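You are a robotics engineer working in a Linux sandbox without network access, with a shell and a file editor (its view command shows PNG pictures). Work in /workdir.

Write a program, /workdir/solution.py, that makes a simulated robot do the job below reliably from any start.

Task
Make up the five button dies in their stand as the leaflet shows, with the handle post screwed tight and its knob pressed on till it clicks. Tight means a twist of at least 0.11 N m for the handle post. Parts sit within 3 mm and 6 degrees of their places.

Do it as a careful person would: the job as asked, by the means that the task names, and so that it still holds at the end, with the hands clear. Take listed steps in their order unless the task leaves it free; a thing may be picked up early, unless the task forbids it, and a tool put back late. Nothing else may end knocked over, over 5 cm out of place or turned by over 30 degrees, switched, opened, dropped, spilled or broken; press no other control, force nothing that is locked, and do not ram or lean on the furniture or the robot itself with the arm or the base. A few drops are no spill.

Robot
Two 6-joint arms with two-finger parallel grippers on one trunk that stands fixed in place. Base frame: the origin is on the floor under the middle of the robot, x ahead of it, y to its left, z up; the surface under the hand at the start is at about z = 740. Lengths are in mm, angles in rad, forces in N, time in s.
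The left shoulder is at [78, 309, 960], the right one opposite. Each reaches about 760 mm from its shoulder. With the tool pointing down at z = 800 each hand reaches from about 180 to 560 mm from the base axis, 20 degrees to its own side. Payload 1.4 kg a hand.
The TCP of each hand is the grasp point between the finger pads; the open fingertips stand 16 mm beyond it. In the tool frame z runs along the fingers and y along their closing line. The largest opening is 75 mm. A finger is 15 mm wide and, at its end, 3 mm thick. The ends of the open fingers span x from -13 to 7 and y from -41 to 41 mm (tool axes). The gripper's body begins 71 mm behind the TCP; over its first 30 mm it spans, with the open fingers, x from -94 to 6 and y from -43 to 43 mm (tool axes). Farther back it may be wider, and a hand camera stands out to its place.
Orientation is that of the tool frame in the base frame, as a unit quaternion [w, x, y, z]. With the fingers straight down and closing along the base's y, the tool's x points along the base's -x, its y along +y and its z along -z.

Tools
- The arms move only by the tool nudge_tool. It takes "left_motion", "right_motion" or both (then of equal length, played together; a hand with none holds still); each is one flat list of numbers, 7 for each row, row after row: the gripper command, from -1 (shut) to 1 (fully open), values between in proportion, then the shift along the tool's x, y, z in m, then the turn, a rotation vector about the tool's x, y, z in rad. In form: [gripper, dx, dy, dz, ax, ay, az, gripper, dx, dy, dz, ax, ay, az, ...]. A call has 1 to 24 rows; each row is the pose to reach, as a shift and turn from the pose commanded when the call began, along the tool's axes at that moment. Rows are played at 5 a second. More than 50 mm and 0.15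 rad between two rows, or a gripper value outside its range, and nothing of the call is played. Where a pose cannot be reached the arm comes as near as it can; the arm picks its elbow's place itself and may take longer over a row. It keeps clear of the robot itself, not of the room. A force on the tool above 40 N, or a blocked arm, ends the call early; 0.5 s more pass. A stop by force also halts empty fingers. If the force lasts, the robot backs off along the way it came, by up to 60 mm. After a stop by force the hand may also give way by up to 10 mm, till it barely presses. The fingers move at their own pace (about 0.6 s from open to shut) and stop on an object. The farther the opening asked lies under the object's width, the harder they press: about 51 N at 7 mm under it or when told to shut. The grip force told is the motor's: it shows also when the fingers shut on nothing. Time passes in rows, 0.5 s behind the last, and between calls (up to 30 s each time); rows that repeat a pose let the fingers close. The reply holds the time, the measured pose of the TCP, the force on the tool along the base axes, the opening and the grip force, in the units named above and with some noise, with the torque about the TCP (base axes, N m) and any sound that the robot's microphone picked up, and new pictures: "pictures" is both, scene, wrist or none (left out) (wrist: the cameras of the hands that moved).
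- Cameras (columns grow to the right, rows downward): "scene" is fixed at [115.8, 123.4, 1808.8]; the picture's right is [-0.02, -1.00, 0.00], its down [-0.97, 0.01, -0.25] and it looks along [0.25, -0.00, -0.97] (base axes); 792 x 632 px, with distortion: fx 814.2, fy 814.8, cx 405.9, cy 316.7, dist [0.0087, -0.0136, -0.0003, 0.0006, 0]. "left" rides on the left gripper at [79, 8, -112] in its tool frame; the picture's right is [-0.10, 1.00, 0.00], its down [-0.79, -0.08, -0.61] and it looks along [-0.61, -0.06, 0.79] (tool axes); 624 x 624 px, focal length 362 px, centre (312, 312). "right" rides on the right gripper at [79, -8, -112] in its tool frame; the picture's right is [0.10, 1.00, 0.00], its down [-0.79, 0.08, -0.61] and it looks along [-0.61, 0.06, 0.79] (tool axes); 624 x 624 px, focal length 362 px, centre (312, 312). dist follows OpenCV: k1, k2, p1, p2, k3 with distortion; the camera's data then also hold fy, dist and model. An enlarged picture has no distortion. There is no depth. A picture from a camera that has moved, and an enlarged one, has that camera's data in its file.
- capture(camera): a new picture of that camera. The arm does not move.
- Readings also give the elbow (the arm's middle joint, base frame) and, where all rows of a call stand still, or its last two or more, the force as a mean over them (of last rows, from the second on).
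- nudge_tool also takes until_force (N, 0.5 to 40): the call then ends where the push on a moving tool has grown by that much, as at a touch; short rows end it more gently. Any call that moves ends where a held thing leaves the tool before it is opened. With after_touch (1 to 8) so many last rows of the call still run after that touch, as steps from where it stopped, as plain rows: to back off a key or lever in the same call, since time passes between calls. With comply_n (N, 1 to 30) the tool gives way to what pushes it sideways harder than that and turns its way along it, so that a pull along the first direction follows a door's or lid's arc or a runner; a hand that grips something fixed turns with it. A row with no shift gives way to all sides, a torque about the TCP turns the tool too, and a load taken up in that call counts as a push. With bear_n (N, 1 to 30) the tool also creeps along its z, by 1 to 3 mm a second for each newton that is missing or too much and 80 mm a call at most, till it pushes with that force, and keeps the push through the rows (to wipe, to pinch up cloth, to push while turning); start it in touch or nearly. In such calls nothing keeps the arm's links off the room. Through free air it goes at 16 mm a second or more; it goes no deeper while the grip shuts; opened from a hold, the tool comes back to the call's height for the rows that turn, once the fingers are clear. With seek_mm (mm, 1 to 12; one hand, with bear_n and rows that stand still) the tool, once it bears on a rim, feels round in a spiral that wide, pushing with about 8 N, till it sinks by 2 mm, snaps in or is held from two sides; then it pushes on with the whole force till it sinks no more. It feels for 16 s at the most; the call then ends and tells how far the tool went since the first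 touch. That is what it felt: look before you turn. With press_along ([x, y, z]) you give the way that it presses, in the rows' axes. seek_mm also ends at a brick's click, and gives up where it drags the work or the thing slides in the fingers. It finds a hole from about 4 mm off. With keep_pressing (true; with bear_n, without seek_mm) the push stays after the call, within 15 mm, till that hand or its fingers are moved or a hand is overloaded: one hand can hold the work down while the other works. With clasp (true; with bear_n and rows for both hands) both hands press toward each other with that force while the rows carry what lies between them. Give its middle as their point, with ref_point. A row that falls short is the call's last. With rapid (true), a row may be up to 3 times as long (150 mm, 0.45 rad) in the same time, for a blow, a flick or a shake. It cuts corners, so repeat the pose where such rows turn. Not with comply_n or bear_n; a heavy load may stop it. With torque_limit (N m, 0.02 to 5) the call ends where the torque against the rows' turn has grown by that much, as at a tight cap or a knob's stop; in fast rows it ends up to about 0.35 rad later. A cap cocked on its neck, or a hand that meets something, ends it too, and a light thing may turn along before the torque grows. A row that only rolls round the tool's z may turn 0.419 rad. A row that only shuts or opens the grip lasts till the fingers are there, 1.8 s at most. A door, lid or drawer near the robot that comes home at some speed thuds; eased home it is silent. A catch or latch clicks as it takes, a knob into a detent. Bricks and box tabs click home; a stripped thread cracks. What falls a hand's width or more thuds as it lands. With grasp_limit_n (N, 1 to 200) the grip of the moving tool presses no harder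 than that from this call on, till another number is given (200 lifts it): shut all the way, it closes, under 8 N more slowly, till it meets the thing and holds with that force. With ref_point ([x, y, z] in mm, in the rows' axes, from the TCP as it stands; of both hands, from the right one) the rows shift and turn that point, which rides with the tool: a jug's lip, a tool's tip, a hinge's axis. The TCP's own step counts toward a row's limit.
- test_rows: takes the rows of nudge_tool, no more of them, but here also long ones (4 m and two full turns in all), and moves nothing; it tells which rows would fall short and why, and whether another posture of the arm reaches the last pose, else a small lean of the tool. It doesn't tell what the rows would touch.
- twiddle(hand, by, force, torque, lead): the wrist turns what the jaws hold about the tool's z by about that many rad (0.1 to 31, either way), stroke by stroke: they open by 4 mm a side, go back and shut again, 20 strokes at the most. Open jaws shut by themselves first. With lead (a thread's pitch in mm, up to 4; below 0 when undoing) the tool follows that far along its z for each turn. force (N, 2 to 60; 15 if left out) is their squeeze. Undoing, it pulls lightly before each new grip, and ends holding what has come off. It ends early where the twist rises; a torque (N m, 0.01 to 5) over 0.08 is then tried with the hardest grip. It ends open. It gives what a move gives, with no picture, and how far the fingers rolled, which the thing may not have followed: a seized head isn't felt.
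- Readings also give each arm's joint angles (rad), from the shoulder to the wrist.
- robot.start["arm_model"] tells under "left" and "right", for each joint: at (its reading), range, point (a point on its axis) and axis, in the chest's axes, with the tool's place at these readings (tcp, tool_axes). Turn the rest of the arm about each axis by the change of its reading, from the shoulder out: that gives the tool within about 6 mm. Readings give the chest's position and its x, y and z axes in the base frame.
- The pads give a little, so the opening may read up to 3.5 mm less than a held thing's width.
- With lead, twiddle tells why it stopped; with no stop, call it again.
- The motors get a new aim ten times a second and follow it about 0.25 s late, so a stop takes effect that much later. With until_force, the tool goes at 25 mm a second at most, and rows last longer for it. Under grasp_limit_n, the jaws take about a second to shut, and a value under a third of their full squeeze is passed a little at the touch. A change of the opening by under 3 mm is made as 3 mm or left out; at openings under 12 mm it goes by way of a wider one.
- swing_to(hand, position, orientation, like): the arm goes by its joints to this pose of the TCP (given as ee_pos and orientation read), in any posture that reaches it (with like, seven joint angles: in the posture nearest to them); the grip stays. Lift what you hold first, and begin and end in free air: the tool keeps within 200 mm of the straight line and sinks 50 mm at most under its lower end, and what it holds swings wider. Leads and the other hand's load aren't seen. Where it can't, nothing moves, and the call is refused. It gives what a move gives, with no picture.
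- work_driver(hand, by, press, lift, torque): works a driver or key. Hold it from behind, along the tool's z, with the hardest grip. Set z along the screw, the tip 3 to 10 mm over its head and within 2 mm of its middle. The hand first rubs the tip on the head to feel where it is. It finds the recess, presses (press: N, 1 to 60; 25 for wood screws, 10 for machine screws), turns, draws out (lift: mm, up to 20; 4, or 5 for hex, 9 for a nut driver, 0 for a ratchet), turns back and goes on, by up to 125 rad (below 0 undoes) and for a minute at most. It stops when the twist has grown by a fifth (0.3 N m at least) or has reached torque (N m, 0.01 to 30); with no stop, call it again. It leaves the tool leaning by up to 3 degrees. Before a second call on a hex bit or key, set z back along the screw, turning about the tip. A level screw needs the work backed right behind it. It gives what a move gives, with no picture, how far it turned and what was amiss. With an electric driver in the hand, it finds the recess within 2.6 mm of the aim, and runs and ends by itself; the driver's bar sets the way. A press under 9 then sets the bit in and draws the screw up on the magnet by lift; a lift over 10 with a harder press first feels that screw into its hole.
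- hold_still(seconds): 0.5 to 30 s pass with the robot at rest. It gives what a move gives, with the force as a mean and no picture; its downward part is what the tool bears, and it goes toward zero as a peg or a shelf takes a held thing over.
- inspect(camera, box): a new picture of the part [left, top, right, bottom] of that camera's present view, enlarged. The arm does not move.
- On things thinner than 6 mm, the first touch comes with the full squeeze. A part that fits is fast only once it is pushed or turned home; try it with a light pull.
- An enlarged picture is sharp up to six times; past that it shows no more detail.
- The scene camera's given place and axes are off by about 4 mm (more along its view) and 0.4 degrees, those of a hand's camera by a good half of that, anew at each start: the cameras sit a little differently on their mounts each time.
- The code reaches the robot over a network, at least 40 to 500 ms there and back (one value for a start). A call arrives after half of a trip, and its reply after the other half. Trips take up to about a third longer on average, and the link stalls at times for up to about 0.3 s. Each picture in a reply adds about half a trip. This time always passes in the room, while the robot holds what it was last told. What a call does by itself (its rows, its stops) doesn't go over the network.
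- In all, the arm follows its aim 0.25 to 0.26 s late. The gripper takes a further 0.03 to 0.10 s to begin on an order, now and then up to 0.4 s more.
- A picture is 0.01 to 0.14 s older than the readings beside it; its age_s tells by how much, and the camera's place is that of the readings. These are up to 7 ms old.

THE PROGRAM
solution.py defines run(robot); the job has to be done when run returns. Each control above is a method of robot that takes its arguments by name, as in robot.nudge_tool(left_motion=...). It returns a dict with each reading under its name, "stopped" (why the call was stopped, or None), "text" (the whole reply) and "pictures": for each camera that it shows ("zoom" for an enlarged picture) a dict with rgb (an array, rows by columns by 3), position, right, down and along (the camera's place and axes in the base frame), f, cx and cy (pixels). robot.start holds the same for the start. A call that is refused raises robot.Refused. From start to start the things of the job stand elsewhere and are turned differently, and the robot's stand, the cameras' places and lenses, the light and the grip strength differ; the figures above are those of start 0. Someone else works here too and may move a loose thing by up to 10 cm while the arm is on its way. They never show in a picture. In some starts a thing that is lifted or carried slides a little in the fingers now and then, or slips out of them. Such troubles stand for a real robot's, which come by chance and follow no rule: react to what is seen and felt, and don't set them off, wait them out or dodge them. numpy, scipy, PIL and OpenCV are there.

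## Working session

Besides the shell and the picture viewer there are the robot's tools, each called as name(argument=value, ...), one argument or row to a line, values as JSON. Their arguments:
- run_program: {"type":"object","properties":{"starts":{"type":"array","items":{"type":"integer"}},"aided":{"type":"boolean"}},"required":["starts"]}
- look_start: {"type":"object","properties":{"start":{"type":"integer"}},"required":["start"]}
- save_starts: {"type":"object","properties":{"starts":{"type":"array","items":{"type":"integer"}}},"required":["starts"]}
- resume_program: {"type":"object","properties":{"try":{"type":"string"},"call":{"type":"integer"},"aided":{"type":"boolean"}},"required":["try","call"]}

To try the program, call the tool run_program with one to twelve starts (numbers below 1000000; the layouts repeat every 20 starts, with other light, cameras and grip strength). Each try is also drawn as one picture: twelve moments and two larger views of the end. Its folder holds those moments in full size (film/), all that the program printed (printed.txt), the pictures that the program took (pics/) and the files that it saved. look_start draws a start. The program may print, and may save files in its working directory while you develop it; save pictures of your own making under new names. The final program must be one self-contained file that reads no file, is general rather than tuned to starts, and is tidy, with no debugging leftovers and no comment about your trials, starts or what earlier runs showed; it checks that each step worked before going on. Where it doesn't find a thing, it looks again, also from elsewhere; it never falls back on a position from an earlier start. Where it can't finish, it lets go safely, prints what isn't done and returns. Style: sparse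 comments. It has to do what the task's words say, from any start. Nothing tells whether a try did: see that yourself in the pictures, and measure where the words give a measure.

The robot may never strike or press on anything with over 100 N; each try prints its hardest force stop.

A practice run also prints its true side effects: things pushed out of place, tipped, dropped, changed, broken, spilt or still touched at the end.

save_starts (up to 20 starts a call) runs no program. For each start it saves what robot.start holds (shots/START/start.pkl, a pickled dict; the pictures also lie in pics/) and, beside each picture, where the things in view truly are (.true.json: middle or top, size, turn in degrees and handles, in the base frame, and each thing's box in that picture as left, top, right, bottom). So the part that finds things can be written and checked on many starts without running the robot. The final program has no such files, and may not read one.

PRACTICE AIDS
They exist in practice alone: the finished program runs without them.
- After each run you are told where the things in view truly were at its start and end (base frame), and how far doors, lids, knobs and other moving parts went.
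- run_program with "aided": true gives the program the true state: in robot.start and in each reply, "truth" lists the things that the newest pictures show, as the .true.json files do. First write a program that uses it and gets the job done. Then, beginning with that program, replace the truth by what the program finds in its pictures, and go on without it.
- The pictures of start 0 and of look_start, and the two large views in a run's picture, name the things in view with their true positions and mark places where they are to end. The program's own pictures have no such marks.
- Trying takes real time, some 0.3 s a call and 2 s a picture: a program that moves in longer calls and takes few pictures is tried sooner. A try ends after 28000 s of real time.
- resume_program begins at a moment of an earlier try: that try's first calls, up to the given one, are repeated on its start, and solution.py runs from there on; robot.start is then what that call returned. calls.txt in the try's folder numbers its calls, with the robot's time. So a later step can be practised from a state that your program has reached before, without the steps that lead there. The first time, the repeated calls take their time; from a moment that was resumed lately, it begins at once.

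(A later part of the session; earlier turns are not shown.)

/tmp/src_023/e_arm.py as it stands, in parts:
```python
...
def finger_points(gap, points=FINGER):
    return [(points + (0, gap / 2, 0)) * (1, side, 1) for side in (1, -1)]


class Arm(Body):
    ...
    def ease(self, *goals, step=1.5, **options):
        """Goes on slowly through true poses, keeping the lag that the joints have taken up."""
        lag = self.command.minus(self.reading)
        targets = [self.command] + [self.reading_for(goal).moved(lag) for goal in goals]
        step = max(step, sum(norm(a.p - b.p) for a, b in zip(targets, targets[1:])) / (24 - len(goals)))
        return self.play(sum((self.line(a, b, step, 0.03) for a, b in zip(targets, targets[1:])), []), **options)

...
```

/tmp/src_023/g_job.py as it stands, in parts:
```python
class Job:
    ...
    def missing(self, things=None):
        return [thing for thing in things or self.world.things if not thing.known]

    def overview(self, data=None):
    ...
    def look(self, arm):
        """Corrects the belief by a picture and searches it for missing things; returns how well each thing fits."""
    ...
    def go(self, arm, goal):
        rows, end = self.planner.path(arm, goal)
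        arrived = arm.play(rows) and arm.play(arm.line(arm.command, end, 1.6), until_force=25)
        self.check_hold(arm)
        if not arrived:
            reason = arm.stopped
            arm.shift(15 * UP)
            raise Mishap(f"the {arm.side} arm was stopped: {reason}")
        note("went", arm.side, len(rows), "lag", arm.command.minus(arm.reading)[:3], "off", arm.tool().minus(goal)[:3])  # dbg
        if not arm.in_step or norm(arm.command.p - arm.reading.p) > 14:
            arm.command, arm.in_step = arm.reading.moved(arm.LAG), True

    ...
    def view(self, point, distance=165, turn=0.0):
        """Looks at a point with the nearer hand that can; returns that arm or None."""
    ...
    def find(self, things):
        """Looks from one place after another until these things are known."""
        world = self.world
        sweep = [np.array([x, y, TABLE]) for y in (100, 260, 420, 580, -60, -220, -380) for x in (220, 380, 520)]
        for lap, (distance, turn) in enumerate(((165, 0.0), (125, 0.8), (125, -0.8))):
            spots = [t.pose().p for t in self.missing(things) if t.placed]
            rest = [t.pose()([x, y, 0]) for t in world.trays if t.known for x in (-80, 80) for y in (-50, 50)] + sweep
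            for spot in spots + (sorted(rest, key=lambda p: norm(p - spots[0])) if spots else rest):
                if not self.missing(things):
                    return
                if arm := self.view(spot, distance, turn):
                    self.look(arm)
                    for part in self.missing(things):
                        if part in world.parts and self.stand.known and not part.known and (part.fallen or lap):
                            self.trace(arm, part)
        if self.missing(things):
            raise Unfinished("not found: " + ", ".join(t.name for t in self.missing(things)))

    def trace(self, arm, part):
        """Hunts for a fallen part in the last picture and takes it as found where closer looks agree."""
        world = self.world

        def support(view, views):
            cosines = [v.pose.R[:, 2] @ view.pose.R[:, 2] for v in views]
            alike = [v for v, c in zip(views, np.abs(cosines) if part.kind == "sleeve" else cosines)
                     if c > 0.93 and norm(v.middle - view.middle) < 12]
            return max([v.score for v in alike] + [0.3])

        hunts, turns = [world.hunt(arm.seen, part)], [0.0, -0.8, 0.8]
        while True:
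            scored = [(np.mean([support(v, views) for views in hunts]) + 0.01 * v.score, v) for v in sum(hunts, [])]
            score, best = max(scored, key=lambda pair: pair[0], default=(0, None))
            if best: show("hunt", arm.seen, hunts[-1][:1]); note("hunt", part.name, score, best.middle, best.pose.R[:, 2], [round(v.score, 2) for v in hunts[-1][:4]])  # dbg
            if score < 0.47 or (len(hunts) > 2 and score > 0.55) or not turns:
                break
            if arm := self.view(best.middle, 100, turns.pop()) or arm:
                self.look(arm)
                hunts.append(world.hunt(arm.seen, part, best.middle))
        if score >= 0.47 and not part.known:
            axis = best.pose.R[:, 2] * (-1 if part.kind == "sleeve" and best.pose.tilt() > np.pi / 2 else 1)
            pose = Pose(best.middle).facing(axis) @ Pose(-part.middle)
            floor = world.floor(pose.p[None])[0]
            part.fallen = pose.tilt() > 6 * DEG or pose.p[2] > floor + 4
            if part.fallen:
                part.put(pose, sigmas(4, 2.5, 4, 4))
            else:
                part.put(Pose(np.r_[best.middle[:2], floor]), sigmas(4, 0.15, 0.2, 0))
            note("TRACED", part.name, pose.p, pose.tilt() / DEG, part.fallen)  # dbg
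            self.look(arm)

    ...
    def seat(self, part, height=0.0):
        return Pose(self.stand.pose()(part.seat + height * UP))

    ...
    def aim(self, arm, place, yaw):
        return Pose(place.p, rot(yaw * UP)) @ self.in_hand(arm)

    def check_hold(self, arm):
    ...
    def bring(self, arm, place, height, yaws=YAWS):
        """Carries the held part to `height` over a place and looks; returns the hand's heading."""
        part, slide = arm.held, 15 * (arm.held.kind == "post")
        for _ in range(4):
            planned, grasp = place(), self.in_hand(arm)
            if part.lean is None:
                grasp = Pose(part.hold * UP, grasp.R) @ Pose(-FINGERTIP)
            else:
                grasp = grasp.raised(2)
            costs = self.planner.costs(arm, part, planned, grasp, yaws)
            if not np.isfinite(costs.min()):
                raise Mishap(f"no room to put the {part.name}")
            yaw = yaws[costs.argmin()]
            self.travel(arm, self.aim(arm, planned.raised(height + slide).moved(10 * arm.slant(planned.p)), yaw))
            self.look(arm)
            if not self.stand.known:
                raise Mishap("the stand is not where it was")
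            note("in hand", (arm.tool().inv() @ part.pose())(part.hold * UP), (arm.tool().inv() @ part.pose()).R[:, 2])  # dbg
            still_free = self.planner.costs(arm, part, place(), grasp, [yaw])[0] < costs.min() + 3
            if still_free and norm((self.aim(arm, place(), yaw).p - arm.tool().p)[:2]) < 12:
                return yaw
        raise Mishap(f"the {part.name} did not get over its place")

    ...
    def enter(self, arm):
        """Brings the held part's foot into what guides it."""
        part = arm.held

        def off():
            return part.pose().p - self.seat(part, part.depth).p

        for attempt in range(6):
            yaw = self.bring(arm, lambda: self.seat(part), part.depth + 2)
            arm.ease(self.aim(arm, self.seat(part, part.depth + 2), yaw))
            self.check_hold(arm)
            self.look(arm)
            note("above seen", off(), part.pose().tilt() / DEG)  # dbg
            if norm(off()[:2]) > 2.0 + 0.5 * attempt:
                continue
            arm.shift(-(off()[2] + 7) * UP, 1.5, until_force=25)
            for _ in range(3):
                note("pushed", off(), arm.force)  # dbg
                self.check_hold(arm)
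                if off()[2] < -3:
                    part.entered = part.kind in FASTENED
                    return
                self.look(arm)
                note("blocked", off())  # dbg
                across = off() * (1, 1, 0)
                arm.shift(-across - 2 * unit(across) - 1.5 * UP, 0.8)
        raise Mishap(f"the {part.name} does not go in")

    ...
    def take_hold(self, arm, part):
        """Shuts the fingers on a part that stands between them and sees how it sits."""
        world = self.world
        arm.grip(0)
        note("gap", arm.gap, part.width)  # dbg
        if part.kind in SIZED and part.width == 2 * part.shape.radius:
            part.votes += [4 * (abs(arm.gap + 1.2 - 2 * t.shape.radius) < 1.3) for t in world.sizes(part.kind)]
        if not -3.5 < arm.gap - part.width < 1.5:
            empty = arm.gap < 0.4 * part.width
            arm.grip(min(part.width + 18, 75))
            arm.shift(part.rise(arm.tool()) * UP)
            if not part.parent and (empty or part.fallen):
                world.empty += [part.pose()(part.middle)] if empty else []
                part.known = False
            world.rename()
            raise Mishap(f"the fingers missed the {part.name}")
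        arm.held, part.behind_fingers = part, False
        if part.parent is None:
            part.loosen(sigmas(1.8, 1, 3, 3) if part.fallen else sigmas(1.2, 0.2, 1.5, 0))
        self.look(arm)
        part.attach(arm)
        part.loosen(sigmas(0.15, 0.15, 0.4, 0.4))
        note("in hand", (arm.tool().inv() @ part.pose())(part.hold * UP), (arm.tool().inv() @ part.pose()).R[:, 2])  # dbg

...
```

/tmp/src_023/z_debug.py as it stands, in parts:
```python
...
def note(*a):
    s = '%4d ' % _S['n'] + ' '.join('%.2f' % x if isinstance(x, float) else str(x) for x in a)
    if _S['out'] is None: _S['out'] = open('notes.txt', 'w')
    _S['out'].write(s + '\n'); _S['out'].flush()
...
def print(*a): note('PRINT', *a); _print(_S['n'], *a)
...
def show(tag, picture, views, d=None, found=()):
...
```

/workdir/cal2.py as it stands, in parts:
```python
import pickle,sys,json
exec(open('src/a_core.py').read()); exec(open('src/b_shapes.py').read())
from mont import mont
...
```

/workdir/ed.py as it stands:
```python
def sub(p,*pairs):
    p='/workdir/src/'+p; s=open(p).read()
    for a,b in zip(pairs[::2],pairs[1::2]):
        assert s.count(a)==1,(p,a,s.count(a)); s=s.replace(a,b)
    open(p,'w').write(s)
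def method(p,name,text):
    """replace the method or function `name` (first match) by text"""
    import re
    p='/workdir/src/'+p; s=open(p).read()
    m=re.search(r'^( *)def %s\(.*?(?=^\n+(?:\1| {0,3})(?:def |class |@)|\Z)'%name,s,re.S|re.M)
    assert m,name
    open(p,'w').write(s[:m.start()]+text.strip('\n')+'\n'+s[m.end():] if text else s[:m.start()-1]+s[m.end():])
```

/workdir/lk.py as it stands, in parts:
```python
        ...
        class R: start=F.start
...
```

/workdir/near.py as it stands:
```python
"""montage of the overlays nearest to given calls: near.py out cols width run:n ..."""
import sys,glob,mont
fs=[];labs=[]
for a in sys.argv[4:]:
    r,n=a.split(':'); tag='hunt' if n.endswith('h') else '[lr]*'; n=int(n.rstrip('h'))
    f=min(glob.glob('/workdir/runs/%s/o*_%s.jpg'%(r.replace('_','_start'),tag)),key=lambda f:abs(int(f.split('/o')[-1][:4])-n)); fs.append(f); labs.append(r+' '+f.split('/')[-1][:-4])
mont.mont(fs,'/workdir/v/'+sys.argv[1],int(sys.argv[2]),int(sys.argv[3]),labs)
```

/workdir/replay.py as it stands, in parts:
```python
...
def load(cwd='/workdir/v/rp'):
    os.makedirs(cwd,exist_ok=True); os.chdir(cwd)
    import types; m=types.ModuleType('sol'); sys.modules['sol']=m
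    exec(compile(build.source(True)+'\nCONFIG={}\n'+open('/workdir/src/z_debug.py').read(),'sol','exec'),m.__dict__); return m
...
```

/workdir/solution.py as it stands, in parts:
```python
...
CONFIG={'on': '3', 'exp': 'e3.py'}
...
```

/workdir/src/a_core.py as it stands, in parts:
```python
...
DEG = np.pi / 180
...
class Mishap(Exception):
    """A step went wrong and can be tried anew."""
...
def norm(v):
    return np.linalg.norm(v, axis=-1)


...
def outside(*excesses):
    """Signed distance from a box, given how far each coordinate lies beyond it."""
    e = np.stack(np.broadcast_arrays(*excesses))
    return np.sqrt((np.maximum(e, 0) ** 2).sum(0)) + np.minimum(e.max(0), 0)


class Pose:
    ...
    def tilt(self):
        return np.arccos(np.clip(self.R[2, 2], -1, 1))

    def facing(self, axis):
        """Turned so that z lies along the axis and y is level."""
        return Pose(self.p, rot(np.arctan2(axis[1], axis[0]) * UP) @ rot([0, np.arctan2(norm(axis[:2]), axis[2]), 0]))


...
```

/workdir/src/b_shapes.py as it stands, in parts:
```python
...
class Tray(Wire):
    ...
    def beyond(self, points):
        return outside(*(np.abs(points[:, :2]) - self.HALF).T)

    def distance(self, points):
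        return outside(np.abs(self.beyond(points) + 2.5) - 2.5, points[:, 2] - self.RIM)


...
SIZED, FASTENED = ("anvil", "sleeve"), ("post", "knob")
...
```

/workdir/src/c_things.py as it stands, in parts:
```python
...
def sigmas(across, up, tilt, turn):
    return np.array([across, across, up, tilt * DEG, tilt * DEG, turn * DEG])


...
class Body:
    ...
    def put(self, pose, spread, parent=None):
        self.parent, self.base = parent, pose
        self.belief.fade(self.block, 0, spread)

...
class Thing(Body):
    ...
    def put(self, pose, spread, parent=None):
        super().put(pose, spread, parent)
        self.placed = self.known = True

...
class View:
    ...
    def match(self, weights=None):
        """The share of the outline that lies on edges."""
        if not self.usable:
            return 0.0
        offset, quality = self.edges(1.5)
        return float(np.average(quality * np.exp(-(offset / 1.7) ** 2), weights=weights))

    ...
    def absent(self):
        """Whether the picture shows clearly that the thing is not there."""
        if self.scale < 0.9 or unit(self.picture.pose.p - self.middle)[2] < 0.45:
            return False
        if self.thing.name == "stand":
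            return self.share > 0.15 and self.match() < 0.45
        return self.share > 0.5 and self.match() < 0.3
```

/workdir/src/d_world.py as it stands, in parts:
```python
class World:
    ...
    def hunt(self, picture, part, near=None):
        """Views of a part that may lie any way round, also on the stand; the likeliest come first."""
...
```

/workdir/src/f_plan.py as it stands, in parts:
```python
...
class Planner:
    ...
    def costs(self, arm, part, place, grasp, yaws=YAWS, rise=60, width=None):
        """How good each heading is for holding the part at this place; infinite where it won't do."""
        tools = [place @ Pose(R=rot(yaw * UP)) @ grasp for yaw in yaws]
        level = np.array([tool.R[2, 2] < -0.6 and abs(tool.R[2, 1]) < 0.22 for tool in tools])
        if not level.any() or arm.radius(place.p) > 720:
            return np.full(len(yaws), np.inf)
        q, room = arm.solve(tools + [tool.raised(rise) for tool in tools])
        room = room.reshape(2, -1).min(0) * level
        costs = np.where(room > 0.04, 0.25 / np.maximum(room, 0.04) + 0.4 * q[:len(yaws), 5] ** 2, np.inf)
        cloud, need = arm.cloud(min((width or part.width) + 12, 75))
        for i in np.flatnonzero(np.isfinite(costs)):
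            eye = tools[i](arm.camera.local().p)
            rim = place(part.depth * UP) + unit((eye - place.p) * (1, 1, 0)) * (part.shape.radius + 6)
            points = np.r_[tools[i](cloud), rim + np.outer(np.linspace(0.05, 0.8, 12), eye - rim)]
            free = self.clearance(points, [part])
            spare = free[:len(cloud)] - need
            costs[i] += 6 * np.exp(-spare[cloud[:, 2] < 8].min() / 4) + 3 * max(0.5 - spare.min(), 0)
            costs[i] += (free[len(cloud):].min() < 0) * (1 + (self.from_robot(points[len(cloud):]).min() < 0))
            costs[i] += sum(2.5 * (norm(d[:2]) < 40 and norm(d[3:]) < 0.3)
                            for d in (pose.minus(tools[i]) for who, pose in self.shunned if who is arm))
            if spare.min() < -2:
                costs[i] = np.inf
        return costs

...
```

View /workdir/v/c.jpg

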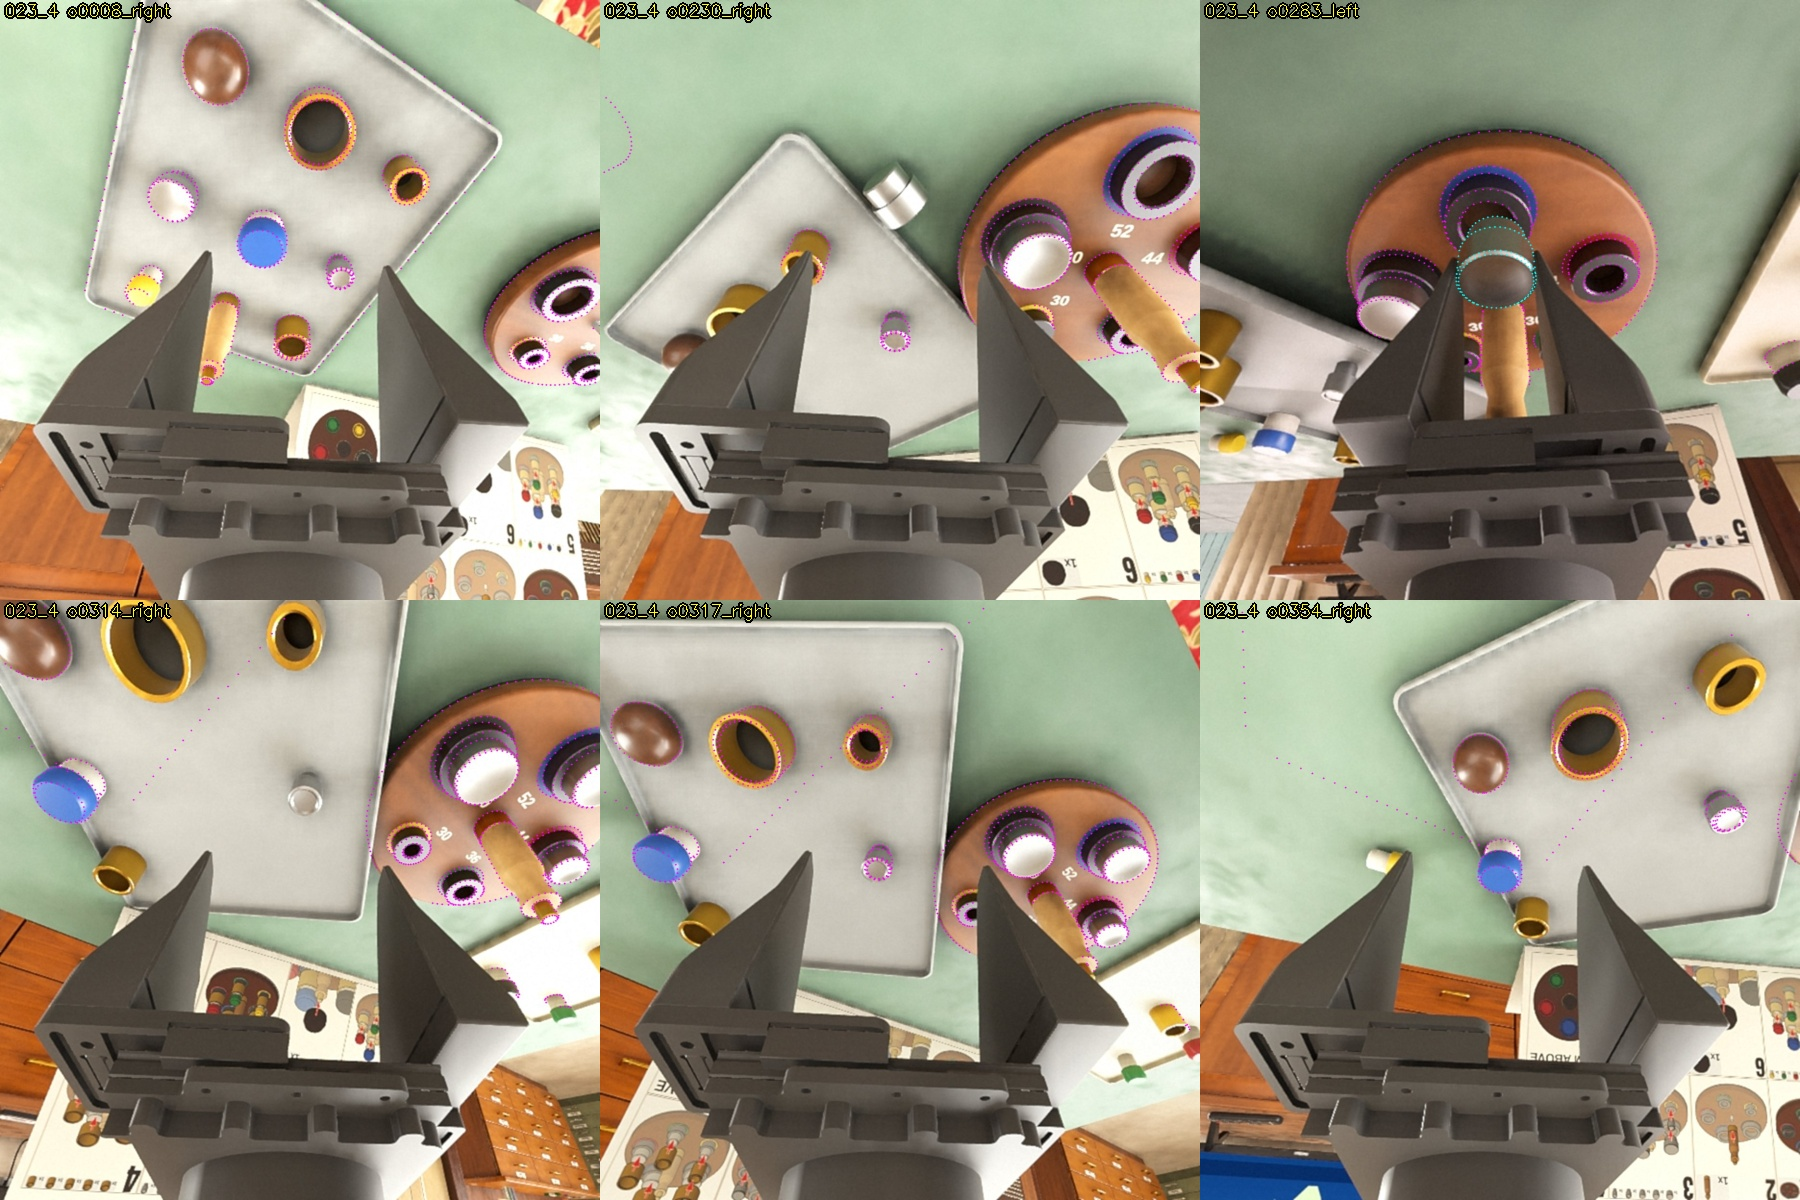

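```bash
cd /workdir && awk '($1>=199 && $1<=215)' runs/023_start4/notes.txt | grep -v look | cut -c1-200; python3 - <<'EOF'
import pickle,numpy as np
L=pickle.load(open('/workdir/runs/023_start4/log.pkl','rb'))
np.set_printoptions(suppress=True,precision=1,linewidth=200)
for l in L:
    if l[0]=='call' and 203<=l[1]<=209:
        a=l[3]; c=l[4]; side='left' if 'left_motion' in a else 'right'
        print(l[1],side,len(a.get(side+'_motion',[]))//7,c['time_s'],np.array(c[side+'_ee_pos']),np.array(c[side+'_wrist_force']),c['stopped'],c.get('heard'))
    if l[0]=='look' and l[1] in (8,199,394,397,400,404,407,410,420,430,443) :
        print(l[1],[(n,p.round(),round(float(np.degrees(np.arctan2(R[1,0],R[0,0]))))) for n,p,R,m,s in l[4] if n in('tray','stand')])
EOF
python3 near.py c.jpg 3 600 023_4:202 023_4:205 023_4:208
```

```text
 199 route blue anvil left inf -20.00 None [inf inf inf inf inf inf inf]
 199 righting blue anvil right 15.00 pitch -85.00 width 33.00 lean 5.00 [320. -50. 740.] [45. 60.]
 199 FLIP blue anvil
 201 went right 9 lag [-1.17 -4.3  -4.44] off [0.94 3.74 1.96]
 203 at grasp off [-0.66 -1.9  -2.19] lag [-0.71 -2.99 -2.46] 0.00
 204 gap 34.00 33.00
 205 in hand [-0.56  1.17  8.13] [-0.99  0.02  0.11]
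 207 went right 23 lag [14.76 11.18  7.31] off [-14.92 -11.71  -9.73]
 208 lost yellow sleeve
 208 in hand [-0.29  1.03  8.23] [-1.   -0.    0.09]
 210 went right 8 lag [ 7.51  8.06 -9.65] off [-7.61 -7.82  7.25]
 211 lost yellow sleeve
 211 in hand [-0.29  0.95  8.06] [-1.   -0.01  0.08]
 213 went right 5 lag [-4.   -4.25 -7.47] off [4.1  4.33 5.08]
 214 in hand [-0.24  0.87  7.87] [-1.   -0.01  0.07]
8 [('stand', array([371., 108., 740.]), -107), ('tray', array([ 398., -228.,  740.]), -7)]
199 [('stand', array([370., 108., 740.]), -107), ('tray', array([ 397., -229.,  740.]), -7)]
203 right 16 503.0 [333.5 -79.3 762.9] [-1.1  1.   1.1] None None
204 right 3 509.0 [333.7 -79.5 763.1] [1.4 1.3 1.5] None None
205 right 1 509.7 [333.7 -79.5 763.1] [1.1 1.  1. ] None None
206 right 23 515.4 [309.8 -58.  784.9] [-0.5 -0.6 -3.7] None None
207 right 10 518.0 [310.6 -59.1 770.3] [-1.6 -0.5 -4.1] None None
208 right 1 518.8 [310.6 -59.1 770.3] [-1.2 -0.8 -3.4] None None
209 right 8 521.9 [314.  -53.8 790.3] [ 0.7  0.8 -3.6] None None
394 [('stand', array([371., 107., 740.]), -107)]
397 [('stand', array([371., 107., 740.]), -107)]
400 []
404 [('stand', array([371., 107., 740.]), -107)]
420 [('stand', array([371., 107., 740.]), -107)]
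443 []
```

View /workdir/v/c.jpg

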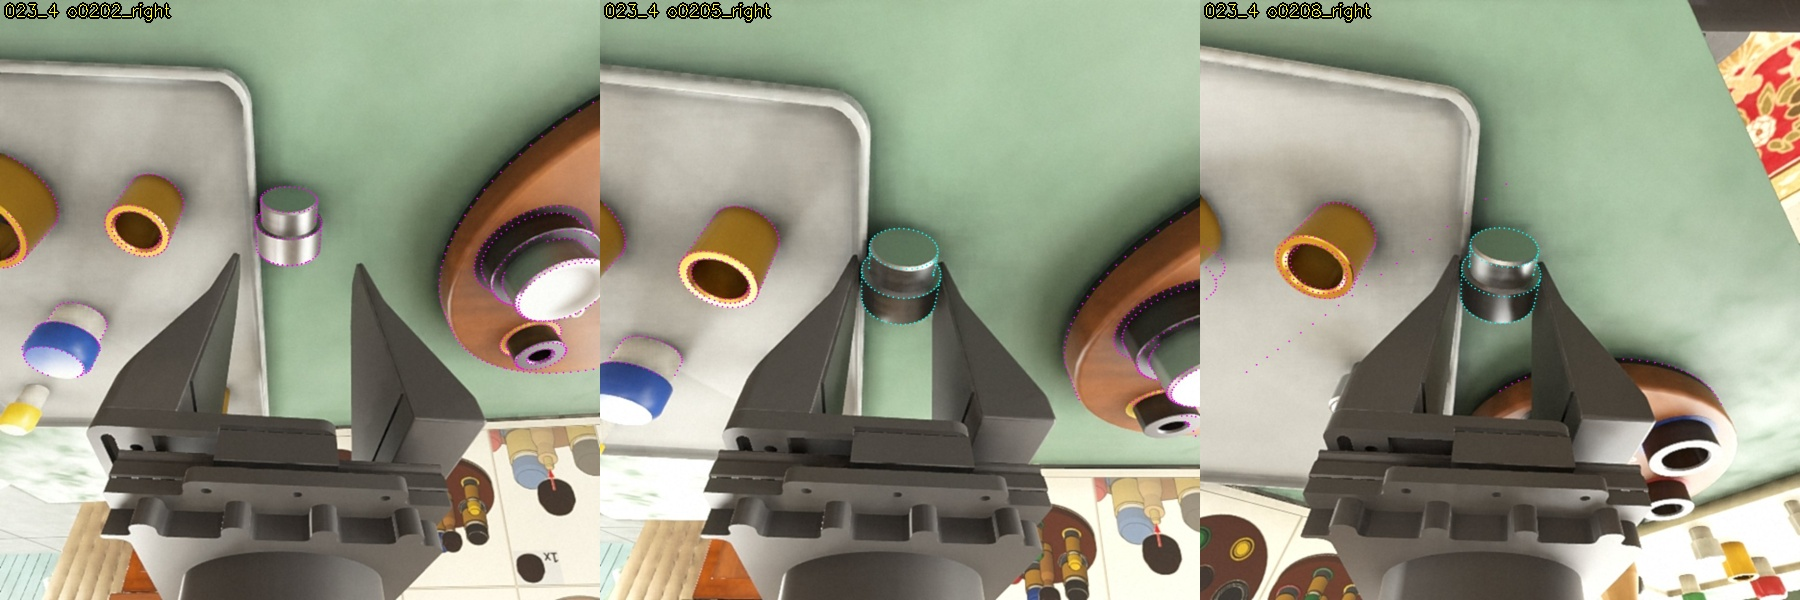

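View /workdir/runs/023_start4/film.png

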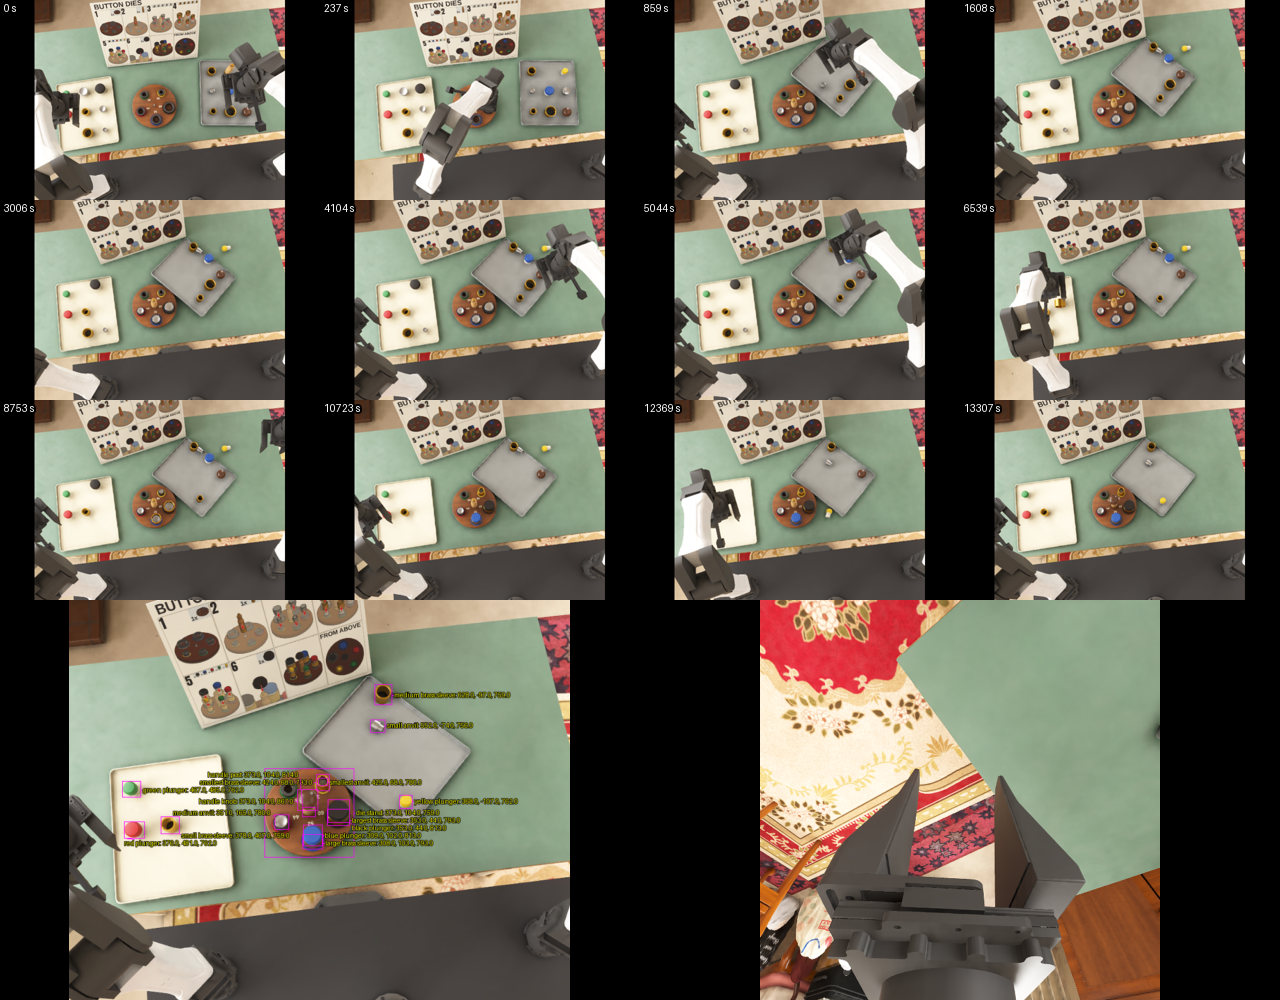

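```bash
cd /workdir && cat runs/02[0-3]*/notes.txt | grep " gap " | awk '{d=$3-$4; if (d>-8) printf "%s %.0f\n",$4,d*2}' | sort -n | uniq -c | awk '{a[$2]=a[$2] " " $3/2 ":" $1} END{for(k in a) print k, a[k]}' | sort -n; cat v/x3a.txt v/x3b.txt; pgrep -f x3.py
```

```text
19.00  -1:1 -1.5:26 -2:1
23.00  -1:14 -1.5:11
25.00  -0.5:1 -1:15 -1.5:18 0:1 0.5:2
26.00  -1:94 -1.5:124 -2:5
27.40  -1:19 -1.5:7 3:1
28.00  0:2 -1:14 -1.5:16
29.00  -1:10 -1.5:9
30.00  -0.5:1
31.40  -1:10 -1.5:15 -2:1
33.00  -1:37 -1.5:14 -2:1 1:2
34.00  -1:13 -1.5:10
36.40  -0.5:1 -1:18 -1.5:13 -2:4
37.00  -0.5:1 -1:1
38.00  0:1 -1:22 -1.5:6
39.00  -0.5:1 -1:2 -1.5:22 -2:1
40.00  -1:8 -1.5:16 -2:5 -2.5:1
41.40  -0.5:2 -1:14 -1.5:16 -2:4
44.00  -1:16 -1.5:6 -2:2 0:1
46.40  -0.5:6 -5:1 -1:15 -1.5:6 -2:11 -4:1
10086
10087
```

```bash
cd /workdir && cat > p4.py <<'EOF'
from ed import *
sub('b_shapes.py','outside(np.abs(self.beyond(points) + 2.5) - 2.5, points[:, 2] - self.RIM)','outside(np.abs(self.beyond(points) + 2) - 4, points[:, 2] - self.RIM - 1.5)')
sub('f_plan.py','''        cloud, need = arm.cloud(min((width or part.width) + 12, 75))
''','''        width = width or part.width
        cloud, need = arm.cloud(min(width + 12, 75))
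        shut = np.concatenate([points[2:6] for gap in (width, width + 6) for points in finger_points(gap)])
        cloud, need = np.r_[cloud, shut], np.r_[need, np.zeros(len(shut))]
''')
sub('c_things.py','''            return self.share > 0.15 and self.match() < 0.45
        return self.share > 0.5 and self.match() < 0.3
''','''            return self.share > 0.15 and self.match() < 0.45
        if self.thing.name == "tray":
            return self.share > 0.25 and self.match() < 0.1
        return self.share > 0.5 and self.match() < 0.3
''')
method('g_job.py','trace','''
    def trace(self, arm, part):
        """Hunts for a fallen part in the last picture and takes it as found where closer looks agree."""
        world, least = self.world, 0.36 if part.kind == "anvil" else 0.45

        def support(view, views):
            cosines = [v.pose.R[:, 2] @ view.pose.R[:, 2] for v in views]
            alike = [v for v, c in zip(views, np.abs(cosines) if part.kind == "sleeve" else cosines)
                     if c > 0.97 and norm(v.middle - view.middle) < 9 and v.askew == view.askew]
            return max([v.score for v in alike] + [0.2])

        hunts, turns = [world.hunt(arm.seen, part)], [0.0, -1.2, 1.2]
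        while True:
            scored = [(np.mean([support(v, views) for views in hunts]) + 0.01 * v.score, v) for v in sum(hunts, [])]
            score, best = max(scored, key=lambda pair: pair[0], default=(0, None))
            if best: show("hunt", arm.seen, hunts[-1][:1]); note("hunt", part.name, float(score), best.middle, best.pose.R[:, 2], best.askew, np.array([v.score for v in hunts[-1][:4]]))  # dbg
            if score < least or (len(hunts) > 2 and score > least + 0.12) or not turns:
                break
            if arm := self.view(best.middle, 100, turns.pop()) or arm:
                self.look(arm)
                hunts.append(world.hunt(arm.seen, part, best.middle))
        if score >= least and not part.known:
            axis = best.pose.R[:, 2] * (-1 if part.kind == "sleeve" and best.pose.tilt() > np.pi / 2 else 1)
            pose = Pose(best.middle).facing(axis) @ Pose(-part.middle)
            part.put(pose, sigmas(4, 2.5, 4, 4) if best.askew else sigmas(4, 0.3, 0.5, 4 * abs(np.sin(pose.tilt()))))
            part.fallen = True
            note("TRACED", part.name, pose.p, pose.tilt() / DEG, best.askew)  # dbg
            self.look(arm)
''')
sub('g_job.py','''        for lap, (distance, turn) in enumerate(((165, 0.0), (125, 0.8), (125, -0.8))):
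''','''        if self.missing(things) and self.missing(world.furniture):
            self.overview()
        for lap, (distance, turn) in enumerate(((165, 0.0), (125, 0.8), (125, -0.8))):
            if lap and CONFIG.get("laps") and self.missing(things): break  # dbg
''','''            if not self.stand.known:
                raise Mishap("the stand is not where it was")
            note("in hand"''','''            note("in hand"''','''            self.check_hold(arm)
            self.look(arm)
            note("above seen"''','''            self.check_hold(arm)
            self.look(arm)
            if not self.stand.known:
                raise Mishap("the stand is not where it was")
            note("above seen"''',
'arm.gap - part.width < 1.5:','arm.gap - part.width < 0.6:',
'''        if part.kind in SIZED and part.width == 2 * part.shape.radius:
''','''        if part.kind in SIZED and not part.fallen:
''')
EOF
python3 p4.py; grep -n "def bring" -A22 src/g_job.py; sleep 200; pgrep -f x3.py
```

```text
227:    def bring(self, arm, place, height, yaws=YAWS):
228-        """Carries the held part to `height` over a place and looks; returns the hand's heading."""
229-        part, slide = arm.held, 15 * (arm.held.kind == "post")
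230-        for _ in range(4):
231-            planned, grasp = place(), self.in_hand(arm)
232-            if part.lean is None:
233-                grasp = Pose(part.hold * UP, grasp.R) @ Pose(-FINGERTIP)
234-            else:
235-                grasp = grasp.raised(2)
236-            costs = self.planner.costs(arm, part, planned, grasp, yaws)
237-            if not np.isfinite(costs.min()):
238-                raise Mishap(f"no room to put the {part.name}")
239-            yaw = yaws[costs.argmin()]
240-            self.travel(arm, self.aim(arm, planned.raised(height + slide).moved(10 * arm.slant(planned.p)), yaw))
241-            self.look(arm)
242-            note("in hand", (arm.tool().inv() @ part.pose())(part.hold * UP), (arm.tool().inv() @ part.pose()).R[:, 2])  # dbg
243-            still_free = self.planner.costs(arm, part, place(), grasp, [yaw])[0] < costs.min() + 3
244-            if still_free and norm((self.aim(arm, place(), yaw).p - arm.tool().p)[:2]) < 12:
245-                return yaw
246-        raise Mishap(f"the {part.name} did not get over its place")
247-
248-    def let_go(self, arm, part):
249-        part.attach(None)
10086
10087
```

```bash
cd /workdir && cat > p5.py <<'EOF'
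from ed import *
sub('g_job.py','''            self.look(arm)
            if not self.stand.known:
                raise Mishap("the stand is not where it was")
            note("above seen"''','''            self.look(arm)
            note("above seen"''','''            arm.ease(self.aim(arm, self.seat(part, part.depth + 2), yaw))
''','''            if not self.stand.known:
                raise Mishap("the stand is not where it was")
            arm.ease(self.aim(arm, self.seat(part, part.depth + 2), yaw))
''')
EOF
python3 p5.py; while pgrep -f x3.py >/dev/null; do sleep 5; done; cat v/x3a.txt v/x3b.txt;  python3 -c "
import cv2,numpy as np
cv2.imwrite('v/c.jpg',cv2.resize(np.vstack([cv2.imread('v/a.jpg'),cv2.imread('v/b.jpg')]),None,fx=.8,fy=.8,interpolation=cv2.INTER_AREA)[:1400]);cv2.imwrite('v/d.jpg',cv2.resize(cv2.imread('v/b.jpg'),None,fx=.8,fy=.8,interpolation=cv2.INTER_AREA))"
```

```text
(no output)
```

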